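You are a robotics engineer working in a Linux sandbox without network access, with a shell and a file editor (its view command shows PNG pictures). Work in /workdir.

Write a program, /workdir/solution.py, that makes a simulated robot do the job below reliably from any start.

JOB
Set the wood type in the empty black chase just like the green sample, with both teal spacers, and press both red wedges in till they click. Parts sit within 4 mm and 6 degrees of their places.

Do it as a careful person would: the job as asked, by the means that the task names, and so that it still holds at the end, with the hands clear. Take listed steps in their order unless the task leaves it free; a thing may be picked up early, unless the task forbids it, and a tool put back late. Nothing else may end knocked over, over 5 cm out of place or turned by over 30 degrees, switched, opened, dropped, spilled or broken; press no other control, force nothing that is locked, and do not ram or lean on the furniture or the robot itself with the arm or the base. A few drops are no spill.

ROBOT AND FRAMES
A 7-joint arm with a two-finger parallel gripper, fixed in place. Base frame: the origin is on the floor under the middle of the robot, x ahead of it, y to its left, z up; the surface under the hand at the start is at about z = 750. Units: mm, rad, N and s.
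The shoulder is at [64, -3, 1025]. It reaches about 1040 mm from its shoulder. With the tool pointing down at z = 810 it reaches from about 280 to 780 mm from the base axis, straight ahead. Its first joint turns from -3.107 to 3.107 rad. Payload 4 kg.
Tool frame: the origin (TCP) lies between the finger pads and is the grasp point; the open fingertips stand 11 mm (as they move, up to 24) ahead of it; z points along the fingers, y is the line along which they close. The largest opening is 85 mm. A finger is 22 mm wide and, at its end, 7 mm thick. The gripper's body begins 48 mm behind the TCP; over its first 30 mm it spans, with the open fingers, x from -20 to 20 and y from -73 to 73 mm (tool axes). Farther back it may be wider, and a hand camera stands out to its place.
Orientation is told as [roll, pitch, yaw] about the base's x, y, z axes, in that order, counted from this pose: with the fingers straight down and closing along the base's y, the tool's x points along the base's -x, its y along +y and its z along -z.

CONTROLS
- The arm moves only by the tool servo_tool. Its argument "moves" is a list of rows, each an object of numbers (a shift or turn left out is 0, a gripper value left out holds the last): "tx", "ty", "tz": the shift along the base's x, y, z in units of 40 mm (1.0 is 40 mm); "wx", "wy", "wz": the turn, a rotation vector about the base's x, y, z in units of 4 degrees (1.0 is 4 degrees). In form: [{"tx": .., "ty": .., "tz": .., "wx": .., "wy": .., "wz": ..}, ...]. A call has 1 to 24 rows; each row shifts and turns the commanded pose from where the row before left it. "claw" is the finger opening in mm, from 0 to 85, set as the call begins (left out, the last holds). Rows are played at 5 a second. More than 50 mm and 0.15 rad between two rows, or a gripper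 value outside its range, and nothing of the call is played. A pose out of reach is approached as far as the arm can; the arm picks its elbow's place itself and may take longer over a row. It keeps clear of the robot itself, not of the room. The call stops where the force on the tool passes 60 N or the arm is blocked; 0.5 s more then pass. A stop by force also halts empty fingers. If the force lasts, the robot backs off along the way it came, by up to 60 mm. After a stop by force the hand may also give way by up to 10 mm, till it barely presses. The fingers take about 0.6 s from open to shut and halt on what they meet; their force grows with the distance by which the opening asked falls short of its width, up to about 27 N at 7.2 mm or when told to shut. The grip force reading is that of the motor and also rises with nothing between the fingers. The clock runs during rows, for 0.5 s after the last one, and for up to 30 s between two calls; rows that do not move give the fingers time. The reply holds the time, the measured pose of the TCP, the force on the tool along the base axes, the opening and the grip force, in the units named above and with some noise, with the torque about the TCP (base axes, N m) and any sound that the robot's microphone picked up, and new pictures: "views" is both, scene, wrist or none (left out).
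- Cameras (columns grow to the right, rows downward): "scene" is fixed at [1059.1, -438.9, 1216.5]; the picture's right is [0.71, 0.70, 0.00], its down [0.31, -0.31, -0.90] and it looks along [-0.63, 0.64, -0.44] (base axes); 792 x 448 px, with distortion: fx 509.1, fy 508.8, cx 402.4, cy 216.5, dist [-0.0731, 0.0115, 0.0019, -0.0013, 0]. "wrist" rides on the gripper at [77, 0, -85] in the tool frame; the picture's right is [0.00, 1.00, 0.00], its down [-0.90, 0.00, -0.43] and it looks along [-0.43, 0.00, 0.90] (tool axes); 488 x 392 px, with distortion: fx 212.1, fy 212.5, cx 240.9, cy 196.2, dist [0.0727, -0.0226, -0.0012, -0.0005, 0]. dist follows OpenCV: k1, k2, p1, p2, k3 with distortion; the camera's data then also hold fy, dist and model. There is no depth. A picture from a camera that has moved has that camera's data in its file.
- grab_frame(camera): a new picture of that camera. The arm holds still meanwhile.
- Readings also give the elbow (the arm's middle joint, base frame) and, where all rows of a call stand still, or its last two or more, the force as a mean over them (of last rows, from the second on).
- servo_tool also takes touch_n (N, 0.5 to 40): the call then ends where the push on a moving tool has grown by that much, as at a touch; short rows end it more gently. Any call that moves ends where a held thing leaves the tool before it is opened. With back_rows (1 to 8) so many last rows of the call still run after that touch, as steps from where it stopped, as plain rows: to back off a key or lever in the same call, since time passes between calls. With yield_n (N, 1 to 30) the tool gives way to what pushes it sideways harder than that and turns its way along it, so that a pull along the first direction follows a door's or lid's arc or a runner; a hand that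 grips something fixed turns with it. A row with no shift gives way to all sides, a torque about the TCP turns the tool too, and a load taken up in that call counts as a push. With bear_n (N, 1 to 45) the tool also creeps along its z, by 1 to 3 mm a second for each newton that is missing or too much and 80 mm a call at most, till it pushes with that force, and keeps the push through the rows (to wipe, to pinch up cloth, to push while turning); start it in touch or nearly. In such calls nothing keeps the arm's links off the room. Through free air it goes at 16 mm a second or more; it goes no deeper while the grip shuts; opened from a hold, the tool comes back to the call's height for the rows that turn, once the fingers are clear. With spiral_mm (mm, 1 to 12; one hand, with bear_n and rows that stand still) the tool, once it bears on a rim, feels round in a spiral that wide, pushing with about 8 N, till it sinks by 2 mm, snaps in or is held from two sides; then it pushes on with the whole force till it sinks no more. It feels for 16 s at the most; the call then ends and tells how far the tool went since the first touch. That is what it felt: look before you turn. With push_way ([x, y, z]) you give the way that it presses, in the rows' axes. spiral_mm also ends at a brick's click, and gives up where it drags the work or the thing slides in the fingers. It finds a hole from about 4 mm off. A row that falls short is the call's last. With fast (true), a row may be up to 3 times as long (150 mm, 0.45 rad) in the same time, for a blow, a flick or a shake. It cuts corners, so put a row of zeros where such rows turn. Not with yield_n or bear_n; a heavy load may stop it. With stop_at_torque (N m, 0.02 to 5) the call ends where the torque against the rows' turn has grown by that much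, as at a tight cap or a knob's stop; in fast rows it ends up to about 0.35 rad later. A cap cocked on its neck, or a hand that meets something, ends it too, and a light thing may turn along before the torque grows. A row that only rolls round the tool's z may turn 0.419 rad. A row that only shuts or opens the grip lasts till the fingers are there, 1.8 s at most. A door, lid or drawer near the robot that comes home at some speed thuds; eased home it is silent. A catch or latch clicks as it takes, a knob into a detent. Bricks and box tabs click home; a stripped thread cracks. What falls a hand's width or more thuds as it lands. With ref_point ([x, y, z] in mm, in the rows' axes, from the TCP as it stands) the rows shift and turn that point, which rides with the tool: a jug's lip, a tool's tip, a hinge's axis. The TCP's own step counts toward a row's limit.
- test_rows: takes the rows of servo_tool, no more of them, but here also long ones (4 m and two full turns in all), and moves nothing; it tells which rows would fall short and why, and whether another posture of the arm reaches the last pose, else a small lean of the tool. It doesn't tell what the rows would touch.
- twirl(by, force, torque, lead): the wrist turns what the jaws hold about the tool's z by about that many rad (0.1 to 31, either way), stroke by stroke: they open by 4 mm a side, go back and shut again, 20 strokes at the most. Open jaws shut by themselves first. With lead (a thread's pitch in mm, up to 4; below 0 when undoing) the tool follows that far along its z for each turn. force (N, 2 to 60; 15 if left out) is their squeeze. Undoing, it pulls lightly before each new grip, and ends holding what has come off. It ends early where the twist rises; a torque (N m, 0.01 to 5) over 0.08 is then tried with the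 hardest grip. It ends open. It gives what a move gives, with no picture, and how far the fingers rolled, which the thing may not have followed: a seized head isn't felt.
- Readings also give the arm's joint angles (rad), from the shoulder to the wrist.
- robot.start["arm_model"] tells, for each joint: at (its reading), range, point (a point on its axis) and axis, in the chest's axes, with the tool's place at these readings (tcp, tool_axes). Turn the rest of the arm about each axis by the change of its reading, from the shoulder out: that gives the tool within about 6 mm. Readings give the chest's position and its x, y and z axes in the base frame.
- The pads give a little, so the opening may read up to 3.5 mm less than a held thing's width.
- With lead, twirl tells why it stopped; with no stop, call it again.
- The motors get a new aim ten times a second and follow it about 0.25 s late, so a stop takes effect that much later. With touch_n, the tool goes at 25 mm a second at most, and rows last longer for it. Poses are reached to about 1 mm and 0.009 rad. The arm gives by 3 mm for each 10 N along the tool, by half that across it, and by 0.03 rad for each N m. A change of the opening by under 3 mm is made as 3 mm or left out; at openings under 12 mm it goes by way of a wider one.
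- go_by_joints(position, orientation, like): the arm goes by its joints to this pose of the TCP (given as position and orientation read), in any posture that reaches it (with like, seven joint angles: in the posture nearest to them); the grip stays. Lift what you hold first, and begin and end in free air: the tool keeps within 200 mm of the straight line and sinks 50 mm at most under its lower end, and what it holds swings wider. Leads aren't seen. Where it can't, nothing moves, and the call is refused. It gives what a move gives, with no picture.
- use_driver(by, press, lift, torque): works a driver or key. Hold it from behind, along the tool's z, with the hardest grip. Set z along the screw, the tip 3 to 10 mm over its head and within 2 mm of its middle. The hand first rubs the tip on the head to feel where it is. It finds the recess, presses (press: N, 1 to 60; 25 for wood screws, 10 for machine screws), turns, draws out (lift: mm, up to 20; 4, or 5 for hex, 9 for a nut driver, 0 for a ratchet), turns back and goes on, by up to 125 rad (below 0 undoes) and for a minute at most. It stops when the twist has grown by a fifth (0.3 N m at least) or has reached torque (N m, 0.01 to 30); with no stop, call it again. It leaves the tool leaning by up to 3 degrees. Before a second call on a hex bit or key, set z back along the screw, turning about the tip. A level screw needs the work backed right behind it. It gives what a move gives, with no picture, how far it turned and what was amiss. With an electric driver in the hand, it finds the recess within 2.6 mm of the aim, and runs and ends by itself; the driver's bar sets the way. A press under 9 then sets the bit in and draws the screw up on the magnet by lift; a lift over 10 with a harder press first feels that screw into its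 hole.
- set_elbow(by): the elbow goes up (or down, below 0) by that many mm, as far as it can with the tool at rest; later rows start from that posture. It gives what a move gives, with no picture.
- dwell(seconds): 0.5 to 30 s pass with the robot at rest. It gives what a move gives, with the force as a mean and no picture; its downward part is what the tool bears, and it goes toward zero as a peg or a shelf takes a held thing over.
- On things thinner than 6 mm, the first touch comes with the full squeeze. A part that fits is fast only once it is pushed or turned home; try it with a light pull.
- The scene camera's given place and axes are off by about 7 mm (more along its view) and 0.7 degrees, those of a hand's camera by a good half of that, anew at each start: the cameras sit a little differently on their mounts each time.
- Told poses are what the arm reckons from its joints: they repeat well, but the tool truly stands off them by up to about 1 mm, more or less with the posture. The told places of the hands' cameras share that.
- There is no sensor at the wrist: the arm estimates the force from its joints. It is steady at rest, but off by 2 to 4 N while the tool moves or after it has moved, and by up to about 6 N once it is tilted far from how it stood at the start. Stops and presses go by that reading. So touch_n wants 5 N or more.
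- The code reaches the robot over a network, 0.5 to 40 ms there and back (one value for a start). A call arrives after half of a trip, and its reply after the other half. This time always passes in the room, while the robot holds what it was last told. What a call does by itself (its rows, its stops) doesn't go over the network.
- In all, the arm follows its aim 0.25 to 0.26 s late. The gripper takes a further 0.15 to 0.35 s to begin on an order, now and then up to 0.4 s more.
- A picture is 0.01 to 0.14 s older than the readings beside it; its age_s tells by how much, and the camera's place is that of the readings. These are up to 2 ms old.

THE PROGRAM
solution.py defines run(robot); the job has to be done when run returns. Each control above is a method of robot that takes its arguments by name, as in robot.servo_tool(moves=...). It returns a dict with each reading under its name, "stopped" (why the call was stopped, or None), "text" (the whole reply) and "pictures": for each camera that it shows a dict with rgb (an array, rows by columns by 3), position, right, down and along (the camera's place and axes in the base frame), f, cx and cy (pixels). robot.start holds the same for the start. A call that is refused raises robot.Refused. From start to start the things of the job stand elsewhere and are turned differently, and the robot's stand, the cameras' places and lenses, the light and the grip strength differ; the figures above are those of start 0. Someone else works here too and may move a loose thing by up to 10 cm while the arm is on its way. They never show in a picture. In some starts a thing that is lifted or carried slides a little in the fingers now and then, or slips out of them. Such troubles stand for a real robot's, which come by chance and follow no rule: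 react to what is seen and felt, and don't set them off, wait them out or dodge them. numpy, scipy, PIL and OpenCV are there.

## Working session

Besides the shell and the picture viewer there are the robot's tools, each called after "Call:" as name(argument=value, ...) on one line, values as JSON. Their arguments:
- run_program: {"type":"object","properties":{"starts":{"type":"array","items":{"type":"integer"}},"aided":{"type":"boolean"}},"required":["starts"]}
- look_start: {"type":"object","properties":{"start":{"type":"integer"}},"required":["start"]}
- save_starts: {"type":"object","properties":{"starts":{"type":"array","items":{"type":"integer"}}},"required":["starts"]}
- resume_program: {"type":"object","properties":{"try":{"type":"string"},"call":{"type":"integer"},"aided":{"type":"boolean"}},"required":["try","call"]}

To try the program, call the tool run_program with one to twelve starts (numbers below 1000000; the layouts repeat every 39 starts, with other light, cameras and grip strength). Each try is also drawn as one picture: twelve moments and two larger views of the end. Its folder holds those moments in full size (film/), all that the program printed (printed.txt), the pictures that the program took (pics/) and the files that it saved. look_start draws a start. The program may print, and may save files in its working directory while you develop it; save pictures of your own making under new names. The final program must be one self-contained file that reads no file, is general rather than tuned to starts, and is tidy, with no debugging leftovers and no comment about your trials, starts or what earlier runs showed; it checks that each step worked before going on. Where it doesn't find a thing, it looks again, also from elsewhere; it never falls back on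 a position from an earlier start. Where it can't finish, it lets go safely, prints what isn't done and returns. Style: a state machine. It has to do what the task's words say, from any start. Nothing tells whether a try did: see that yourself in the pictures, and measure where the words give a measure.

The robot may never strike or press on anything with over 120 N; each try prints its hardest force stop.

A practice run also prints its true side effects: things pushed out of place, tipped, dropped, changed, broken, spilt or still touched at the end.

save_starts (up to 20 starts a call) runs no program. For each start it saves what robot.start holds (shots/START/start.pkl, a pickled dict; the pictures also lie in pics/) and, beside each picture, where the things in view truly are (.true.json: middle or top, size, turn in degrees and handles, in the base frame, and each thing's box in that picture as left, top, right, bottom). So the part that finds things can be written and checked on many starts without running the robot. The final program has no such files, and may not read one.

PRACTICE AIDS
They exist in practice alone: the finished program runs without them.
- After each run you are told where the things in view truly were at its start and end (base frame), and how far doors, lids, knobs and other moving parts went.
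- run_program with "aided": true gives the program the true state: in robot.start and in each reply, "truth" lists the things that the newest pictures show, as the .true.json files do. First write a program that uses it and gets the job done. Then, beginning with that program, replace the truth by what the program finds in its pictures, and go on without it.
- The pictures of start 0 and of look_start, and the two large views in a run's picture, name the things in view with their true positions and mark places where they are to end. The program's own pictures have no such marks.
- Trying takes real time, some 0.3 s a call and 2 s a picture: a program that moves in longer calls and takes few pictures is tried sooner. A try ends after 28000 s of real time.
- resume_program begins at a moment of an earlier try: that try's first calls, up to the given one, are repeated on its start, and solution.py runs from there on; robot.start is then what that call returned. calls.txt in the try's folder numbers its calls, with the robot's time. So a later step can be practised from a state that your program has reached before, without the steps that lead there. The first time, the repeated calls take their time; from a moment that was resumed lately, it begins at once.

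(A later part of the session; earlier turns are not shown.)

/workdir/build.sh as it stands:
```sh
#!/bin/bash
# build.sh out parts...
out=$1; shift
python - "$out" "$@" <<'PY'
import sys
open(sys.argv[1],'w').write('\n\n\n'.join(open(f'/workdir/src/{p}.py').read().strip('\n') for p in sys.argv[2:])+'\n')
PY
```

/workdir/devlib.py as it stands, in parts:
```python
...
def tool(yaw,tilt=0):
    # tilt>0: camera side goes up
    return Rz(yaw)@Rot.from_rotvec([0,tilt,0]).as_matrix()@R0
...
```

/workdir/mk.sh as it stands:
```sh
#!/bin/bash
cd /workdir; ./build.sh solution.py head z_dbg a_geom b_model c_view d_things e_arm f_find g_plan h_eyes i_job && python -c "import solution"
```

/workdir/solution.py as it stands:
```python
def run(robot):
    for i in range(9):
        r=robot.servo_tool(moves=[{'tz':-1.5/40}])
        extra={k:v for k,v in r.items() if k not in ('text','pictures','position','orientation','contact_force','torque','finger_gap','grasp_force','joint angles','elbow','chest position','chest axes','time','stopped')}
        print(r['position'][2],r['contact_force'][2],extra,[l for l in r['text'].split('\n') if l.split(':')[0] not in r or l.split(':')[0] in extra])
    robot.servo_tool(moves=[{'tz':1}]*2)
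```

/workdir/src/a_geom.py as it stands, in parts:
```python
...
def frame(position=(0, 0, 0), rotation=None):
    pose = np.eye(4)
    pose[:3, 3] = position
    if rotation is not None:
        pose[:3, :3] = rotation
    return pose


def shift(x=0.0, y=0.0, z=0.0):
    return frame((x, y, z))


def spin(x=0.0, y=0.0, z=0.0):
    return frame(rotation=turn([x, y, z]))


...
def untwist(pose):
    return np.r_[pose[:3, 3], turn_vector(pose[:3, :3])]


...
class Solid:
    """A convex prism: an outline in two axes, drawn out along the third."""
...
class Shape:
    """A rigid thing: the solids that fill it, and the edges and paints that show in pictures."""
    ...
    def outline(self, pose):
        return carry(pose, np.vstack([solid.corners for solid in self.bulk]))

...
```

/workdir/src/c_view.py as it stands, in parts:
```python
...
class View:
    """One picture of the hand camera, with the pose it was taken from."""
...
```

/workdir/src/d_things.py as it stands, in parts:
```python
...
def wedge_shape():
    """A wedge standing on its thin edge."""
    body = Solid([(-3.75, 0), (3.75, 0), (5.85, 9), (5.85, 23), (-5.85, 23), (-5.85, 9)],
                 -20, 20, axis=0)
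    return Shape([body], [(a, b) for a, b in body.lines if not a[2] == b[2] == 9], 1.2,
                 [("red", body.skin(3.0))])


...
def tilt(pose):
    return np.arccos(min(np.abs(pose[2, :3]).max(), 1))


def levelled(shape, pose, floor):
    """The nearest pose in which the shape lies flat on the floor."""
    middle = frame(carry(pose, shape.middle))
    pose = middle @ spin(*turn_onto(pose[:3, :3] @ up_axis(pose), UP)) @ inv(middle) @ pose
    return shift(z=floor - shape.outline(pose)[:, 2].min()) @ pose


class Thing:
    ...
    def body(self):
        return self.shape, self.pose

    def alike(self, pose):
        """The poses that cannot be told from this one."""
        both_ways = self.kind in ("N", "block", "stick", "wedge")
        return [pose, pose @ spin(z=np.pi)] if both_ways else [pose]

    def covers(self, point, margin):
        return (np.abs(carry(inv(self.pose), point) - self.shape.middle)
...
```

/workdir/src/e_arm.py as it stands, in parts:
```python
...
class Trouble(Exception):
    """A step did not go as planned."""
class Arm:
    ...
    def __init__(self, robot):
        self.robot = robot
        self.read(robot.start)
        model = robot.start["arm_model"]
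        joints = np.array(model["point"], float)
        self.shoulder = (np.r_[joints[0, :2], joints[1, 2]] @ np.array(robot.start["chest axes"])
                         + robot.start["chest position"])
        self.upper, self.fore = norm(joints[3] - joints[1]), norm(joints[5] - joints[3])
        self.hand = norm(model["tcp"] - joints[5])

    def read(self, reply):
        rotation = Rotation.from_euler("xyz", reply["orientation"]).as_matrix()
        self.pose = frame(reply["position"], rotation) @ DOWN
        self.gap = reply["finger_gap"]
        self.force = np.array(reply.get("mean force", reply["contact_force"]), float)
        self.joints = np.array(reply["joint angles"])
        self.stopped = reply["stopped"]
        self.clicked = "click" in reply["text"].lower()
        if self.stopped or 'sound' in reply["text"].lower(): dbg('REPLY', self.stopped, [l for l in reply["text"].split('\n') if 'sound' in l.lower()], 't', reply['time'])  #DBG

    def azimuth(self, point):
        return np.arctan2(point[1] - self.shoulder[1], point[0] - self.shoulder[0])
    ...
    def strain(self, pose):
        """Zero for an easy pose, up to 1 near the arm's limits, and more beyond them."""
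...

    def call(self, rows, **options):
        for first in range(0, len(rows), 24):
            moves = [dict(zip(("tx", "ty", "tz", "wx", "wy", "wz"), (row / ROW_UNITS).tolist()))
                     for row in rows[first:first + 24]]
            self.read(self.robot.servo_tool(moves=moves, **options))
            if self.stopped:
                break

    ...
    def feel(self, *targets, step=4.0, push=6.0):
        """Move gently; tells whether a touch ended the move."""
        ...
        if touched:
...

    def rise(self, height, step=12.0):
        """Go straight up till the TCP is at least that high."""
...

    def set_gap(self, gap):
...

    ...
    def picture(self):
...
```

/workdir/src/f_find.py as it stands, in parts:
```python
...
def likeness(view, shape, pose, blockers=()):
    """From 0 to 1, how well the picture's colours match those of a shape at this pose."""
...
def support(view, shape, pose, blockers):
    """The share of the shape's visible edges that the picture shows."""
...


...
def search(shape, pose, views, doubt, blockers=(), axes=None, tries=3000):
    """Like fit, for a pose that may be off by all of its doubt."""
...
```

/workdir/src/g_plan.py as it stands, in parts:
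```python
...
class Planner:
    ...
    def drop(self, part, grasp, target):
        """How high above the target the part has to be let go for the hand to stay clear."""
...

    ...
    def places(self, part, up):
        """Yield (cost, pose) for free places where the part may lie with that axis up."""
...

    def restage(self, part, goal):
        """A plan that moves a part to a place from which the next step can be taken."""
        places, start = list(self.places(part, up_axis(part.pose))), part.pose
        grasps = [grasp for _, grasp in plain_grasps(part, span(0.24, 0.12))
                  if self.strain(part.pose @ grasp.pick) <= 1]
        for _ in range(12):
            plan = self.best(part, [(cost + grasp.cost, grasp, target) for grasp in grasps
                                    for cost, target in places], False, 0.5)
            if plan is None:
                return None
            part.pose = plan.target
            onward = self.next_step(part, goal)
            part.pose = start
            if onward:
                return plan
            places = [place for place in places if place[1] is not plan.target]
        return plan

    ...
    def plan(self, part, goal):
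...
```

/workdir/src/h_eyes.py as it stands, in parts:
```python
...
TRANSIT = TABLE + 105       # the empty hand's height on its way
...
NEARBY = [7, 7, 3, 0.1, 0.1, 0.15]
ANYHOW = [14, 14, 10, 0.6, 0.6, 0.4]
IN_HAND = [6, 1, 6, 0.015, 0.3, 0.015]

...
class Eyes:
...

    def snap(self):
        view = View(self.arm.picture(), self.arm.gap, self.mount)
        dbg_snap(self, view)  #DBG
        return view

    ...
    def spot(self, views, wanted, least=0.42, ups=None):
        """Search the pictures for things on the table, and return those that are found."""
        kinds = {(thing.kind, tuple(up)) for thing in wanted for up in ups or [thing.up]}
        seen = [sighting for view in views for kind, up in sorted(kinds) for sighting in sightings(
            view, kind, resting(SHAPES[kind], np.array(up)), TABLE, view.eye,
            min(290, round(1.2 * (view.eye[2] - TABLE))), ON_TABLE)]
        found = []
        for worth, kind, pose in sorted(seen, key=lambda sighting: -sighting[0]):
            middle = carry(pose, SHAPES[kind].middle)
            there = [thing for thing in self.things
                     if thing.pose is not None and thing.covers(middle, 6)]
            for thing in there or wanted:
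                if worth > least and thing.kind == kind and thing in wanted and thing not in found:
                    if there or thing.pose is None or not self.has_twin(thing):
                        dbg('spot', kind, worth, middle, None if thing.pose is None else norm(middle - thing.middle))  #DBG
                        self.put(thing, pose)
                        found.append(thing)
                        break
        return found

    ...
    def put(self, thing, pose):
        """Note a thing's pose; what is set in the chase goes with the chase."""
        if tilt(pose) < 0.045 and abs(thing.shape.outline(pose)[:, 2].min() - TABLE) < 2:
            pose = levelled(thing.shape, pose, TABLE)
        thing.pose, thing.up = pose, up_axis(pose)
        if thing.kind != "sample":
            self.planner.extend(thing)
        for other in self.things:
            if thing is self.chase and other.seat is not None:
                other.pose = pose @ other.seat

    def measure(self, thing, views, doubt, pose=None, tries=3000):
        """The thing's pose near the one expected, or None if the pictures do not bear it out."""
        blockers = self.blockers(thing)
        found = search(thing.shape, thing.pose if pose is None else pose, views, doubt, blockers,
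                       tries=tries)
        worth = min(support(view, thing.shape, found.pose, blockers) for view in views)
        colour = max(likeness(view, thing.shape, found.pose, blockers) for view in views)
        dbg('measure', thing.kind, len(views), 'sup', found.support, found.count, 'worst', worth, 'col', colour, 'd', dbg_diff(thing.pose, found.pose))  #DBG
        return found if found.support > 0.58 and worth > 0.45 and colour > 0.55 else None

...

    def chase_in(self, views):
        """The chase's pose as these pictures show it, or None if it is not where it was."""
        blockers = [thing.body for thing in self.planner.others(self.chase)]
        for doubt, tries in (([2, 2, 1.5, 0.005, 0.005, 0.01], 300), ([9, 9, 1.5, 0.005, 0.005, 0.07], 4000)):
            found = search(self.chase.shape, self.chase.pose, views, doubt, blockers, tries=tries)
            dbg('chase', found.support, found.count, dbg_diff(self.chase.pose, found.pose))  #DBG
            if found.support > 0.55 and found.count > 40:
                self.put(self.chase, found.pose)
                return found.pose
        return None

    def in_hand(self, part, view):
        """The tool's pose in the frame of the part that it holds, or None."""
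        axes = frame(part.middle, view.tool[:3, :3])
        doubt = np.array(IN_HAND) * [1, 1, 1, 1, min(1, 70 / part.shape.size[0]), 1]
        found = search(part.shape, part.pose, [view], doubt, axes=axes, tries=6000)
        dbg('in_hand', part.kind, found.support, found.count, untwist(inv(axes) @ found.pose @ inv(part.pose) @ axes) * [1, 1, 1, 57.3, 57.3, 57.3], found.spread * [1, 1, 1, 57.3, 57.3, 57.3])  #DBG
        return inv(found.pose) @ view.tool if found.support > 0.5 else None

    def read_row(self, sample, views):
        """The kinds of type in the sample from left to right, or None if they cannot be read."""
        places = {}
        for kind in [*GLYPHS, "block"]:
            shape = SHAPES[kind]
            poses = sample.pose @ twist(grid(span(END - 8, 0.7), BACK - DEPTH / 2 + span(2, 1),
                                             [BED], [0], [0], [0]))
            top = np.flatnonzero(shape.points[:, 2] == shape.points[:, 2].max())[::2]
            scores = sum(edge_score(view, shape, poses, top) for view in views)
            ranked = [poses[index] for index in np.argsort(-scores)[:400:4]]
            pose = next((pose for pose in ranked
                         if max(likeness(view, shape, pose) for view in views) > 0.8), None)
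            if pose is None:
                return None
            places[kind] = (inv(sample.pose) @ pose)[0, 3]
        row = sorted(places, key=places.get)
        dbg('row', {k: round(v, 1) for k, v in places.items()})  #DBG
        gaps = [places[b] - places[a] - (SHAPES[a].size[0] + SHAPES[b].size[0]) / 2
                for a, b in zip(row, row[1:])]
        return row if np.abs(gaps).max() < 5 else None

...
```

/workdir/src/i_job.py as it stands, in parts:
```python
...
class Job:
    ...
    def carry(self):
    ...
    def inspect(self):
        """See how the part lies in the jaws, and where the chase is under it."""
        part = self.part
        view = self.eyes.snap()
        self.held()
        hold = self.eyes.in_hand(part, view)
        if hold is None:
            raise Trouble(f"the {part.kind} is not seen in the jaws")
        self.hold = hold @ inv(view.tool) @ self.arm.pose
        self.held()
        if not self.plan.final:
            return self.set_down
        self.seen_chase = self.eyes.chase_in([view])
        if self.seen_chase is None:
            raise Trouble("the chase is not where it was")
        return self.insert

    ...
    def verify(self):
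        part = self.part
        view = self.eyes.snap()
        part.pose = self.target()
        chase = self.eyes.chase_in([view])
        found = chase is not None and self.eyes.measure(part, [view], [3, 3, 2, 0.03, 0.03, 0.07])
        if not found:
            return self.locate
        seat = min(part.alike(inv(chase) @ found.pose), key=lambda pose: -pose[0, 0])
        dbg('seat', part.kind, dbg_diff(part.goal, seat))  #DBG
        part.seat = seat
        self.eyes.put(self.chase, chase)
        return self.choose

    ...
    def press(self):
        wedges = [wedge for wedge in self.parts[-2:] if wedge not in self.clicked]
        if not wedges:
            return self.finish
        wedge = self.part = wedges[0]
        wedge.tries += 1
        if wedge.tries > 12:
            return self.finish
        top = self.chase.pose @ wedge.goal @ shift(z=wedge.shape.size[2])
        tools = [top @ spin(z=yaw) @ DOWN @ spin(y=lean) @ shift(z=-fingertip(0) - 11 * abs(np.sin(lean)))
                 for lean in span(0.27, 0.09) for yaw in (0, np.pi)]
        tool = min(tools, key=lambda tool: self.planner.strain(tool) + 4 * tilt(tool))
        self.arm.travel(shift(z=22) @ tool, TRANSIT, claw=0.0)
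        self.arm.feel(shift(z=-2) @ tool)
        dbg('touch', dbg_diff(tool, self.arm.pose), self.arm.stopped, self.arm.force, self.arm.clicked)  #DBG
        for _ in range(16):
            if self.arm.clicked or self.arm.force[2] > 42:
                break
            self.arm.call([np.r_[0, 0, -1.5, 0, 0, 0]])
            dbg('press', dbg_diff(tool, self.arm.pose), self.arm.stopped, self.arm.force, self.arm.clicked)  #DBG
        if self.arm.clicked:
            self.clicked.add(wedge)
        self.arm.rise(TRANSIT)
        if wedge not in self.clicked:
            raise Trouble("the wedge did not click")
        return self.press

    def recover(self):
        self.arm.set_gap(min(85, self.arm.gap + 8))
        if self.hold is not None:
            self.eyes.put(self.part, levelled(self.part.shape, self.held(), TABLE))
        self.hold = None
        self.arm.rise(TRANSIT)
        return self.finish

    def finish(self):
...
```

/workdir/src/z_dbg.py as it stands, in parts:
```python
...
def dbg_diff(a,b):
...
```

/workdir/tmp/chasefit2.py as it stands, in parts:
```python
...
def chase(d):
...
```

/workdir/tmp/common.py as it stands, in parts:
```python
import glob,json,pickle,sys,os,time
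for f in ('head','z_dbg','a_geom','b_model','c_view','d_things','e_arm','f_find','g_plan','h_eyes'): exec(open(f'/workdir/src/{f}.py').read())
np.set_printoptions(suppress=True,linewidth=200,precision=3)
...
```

```bash
cd /workdir && python - <<'EOF'
def sub(p,a,b,n=1):
    p='/workdir/src/'+p+'.py'; s=open(p).read(); assert a in s,(p,a); open(p,'w').write(s.replace(a,b))
sub('d_things','''    body = Solid([(-3.75, 0), (3.75, 0), (5.85, 9), (5.85, 23), (-5.85, 23), (-5.85, 9)],
                 -20, 20, axis=0)
    return Shape([body], [(a, b) for a, b in body.lines if not a[2] == b[2] == 9], 1.2,''','''    body = Solid([(-3.7, 0), (3.7, 0), (5.75, 10), (5.75, 22.8), (-5.75, 22.8), (-5.75, 10)],
                 -19.87, 19.87, axis=0)
    return Shape([body], [(a, b) for a, b in body.lines if not a[2] == b[2] == 10 or a[0] == b[0]], 1.2,''')
sub('e_arm','''        self.clicked = "click" in reply["text"].lower()
        if self.stopped or 'sound' in reply["text"].lower(): dbg('REPLY', self.stopped, [l for l in reply["text"].split('\\n') if 'sound' in l.lower()], 't', reply['time'])  #DBG
''','''        self.clicked = any(word in str(reply.get("heard")) for word in ("snap", "click"))
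        if self.stopped or reply.get('heard'): dbg('REPLY', self.stopped, reply.get('heard'), 't', reply['time'], self.pose[:3, 3], self.gap)  #DBG
''')
sub('h_eyes','''    def snap(self):
        view = View(self.arm.picture(), self.arm.gap, self.mount)''','''    def snap(self, holding=False):
        view = View(self.arm.picture(), self.arm.gap + 5 * holding, self.mount)''')
sub('h_eyes','''        if tilt(pose) < 0.045 and abs(thing.shape.outline(pose)[:, 2].min() - TABLE) < 2:
            pose = levelled(thing.shape, pose, TABLE)
''','')
sub('h_eyes','''                        self.put(thing, pose)
''','''                        self.put(thing, levelled(thing.shape, pose, TABLE))
''')
s=open('/workdir/src/h_eyes.py').read()
i=s.index('    def measure('); j=s.index('    def chase_in(')
s=s[:i]+'''    def measure(self, thing, pose, views, doubt, floor, tries=3000):
        """A fit near the pose expected, flat on the floor unless the pictures speak against it."""
        shape, blockers = thing.shape, self.blockers(thing)
        free = search(shape, pose, views, doubt, blockers, tries=tries)
        flat = fit(shape, levelled(shape, free.pose, floor), views, FLAT, blockers, (4, 3, 2, 1.5, 1.2))
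        found = flat if flat.support > free.support - 0.07 else free
        worst = min(support(view, shape, found.pose, blockers) for view in views)
        colour = max(likeness(view, shape, found.pose, blockers) for view in views)
        dbg('measure', thing.kind, len(views), 'flat' if found is flat else 'FREE', 'sup', flat.support, free.support, found.count, 'worst', worst, 'col', colour, 'd', dbg_diff(pose, found.pose))  #DBG
        return found if found.support > 0.58 and worst > 0.45 and colour > 0.55 else None

    def floor(self, thing):
        inside = self.chase.covers(thing.middle * [1, 1, 0] + [0, 0, TABLE + BED], 0)
        return TABLE + BED * inside

    def confirm(self, thing, views, doubt=NEARBY, tries=3000):
        found = self.measure(thing, thing.pose, views, doubt, self.floor(thing), tries)
        if found:
            self.put(thing, found.pose)
        return bool(found)

    def settle_ends(self, part, views):
        """Decide between the part's pose and the turned one that looks much like it."""
        middle = frame(part.shape.middle)
        axis = [np.pi, 0, 0] if part.kind == "wedge" else [0, 0, np.pi]
        fits = [self.measure(part, pose, views, [2, 2, 1, 0.03, 0.03, 0.04], self.floor(part), 500)
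                for pose in (part.pose, part.pose @ middle @ spin(*axis) @ inv(middle))]
        dbg('ends', part.kind, [f and (round(float(f.support), 3), f.count) for f in fits])  #DBG
        if any(fits):
            self.put(part, max(filter(None, fits), key=lambda found: found.support).pose)

'''+s[j:]
i=s.index('    def in_hand('); j=s.index('    def read_row(')
s=s[:i]+'''    def in_hand(self, part, view):
        """The held part's pose: as it was gripped, unless the picture shows that it has slid."""
        axes = frame(part.middle, view.tool[:3, :3])
        doubt = np.array(SLID) * [1, 1, 1, 1, min(1, 70 / part.shape.size[0]), 1]
        slid = search(part.shape, part.pose, [view], doubt, axes=axes, tries=6000)
        held = fit(part.shape, part.pose, [view], AS_GRIPPED, axes=axes)
        found = held if held.support > slid.support - 0.08 else slid
        dbg('in_hand', part.kind, 'held' if found is held else 'SLID', held.support, slid.support, found.count, *[untwist(inv(axes) @ f.pose @ inv(part.pose) @ axes) * [1, 1, 1, 57.3, 57.3, 57.3] for f in (held, slid)])  #DBG
        return found.pose if found.support > 0.5 else None

'''+s[j:]
s=s.replace("IN_HAND = [6, 1, 6, 0.015, 0.3, 0.015]","FLAT = [3, 3, 0.15, 0.001, 0.001, 0.05]\nAS_GRIPPED = [0.8, 0.8, 0.3, 0.008, 0.008, 0.008]\nSLID = [7, 1, 7, 0.015, 0.35, 0.015]")
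s=s.replace('''        for doubt, tries in (([2, 2, 1.5, 0.005, 0.005, 0.01], 300), ([9, 9, 1.5, 0.005, 0.005, 0.07], 4000)):
            found = search(self.chase.shape, self.chase.pose, views, doubt, blockers, tries=tries)''','''        start = levelled(self.chase.shape, self.chase.pose, TABLE)
        for doubt, tries in (([2, 2, 0.7, 0.003, 0.003, 0.01], 300), ([9, 9, 0.7, 0.003, 0.003, 0.07], 4000)):
            found = search(self.chase.shape, start, views, doubt, blockers, tries=tries)''')
open('/workdir/src/h_eyes.py','w').write(s)

sub('i_job','''        view = self.eyes.snap()
        self.held()
        hold = self.eyes.in_hand(part, view)
        if hold is None:
            raise Trouble(f"the {part.kind} is not seen in the jaws")
        self.hold = hold @ inv(view.tool) @ self.arm.pose
        self.held()
        if not self.plan.final:
            return self.set_down
''','''        view = self.eyes.snap(holding=True)
        self.held()
        pose = self.eyes.in_hand(part, view)
        if pose is not None:
            part.pose, self.hold = pose, inv(pose) @ self.arm.pose
        if not self.plan.final:
            return self.set_down
        if pose is None:
            raise Trouble(f"the {part.kind} is not seen in the jaws")
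''')
sub('i_job','''self.eyes.measure(part, [view], [3, 3, 2, 0.03, 0.03, 0.07])
        if not found:
            return self.locate
        seat = min(part.alike(inv(chase) @ found.pose), key=lambda pose: -pose[0, 0])
        dbg('seat', part.kind, dbg_diff(part.goal, seat))  #DBG
''','''self.eyes.measure(
            part, part.pose, [view], [3, 3, 0.5, 0.02, 0.005, 0.07], self.eyes.floor_of_chase())
        if not found:
            return self.locate
        seat = min(part.alike(inv(chase) @ found.pose), key=lambda pose: -pose[0, 0])
        dbg('seat', part.kind, dbg_diff(part.goal, seat))  #DBG
''')
sub('i_job','self.eyes.floor_of_chase()','carry(chase, part.goal[:3, 3])[2] + (part.kind == "wedge")')
sub('i_job','''        self.arm.set_gap(min(85, self.arm.gap + 8))
        if self.hold is not None:
            self.eyes.put(self.part, levelled(self.part.shape, self.held(), TABLE))
        self.hold = None
        self.arm.rise(TRANSIT)
        return self.finish
''','''        """Put down what the hand holds, or else draw it back, and start on that part anew."""
        part = self.part
        self.arm.set_gap(self.arm.aim)
        if self.hold is not None and self.arm.gap > self.plan.grasp.width - 5:
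            self.held()
            self.plan = self.planner.put_down(part, self.plan.grasp._replace(hold=self.hold)) or self.plan
            return self.carry
        if self.hold is not None:
            self.eyes.put(part, levelled(part.shape, self.held(), TABLE))
        elif self.arm.aim == 0 and self.arm.gap > 3:
            self.arm.set_gap(min(85, self.arm.gap + 7))
        self.hold = None
        self.arm.rise(TRANSIT)
        return self.choose if self.row else self.survey
''')
sub('e_arm','''        self.read(robot.start)
''','''        self.read(robot.start)
        self.aim = self.gap
''')
sub('e_arm','''    def call(self, rows, **options):
''','''    def call(self, rows, **options):
        self.aim = options.get("claw", self.aim)
''')
sub('g_plan','''    def restage(''','''    def put_down(self, part, grasp):
        """A plan that takes the part, as it lies in the jaws, to a free place on the table."""
        plans = [Plan(cost + self.strain(target @ grasp.hold) + self.drop(part, grasp, target),
                      grasp, None, target, False) for cost, target in self.places(part, part.up)]
        return min(plans, key=lambda plan: plan.cost, default=None)

    def restage(''')
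sub('i_job','''        self.arm.feel(shift(z=-2) @ tool)
''','''        self.arm.feel(shift(z=-1) @ tool)
''')
sub('i_job','''            self.arm.call([np.r_[0, 0, -1.5, 0, 0, 0]])''','''            self.arm.call([np.r_[0, 0, -2.0, 0, 0, 0]])''')
EOF
./mk.sh
```

```text
(no output)
```

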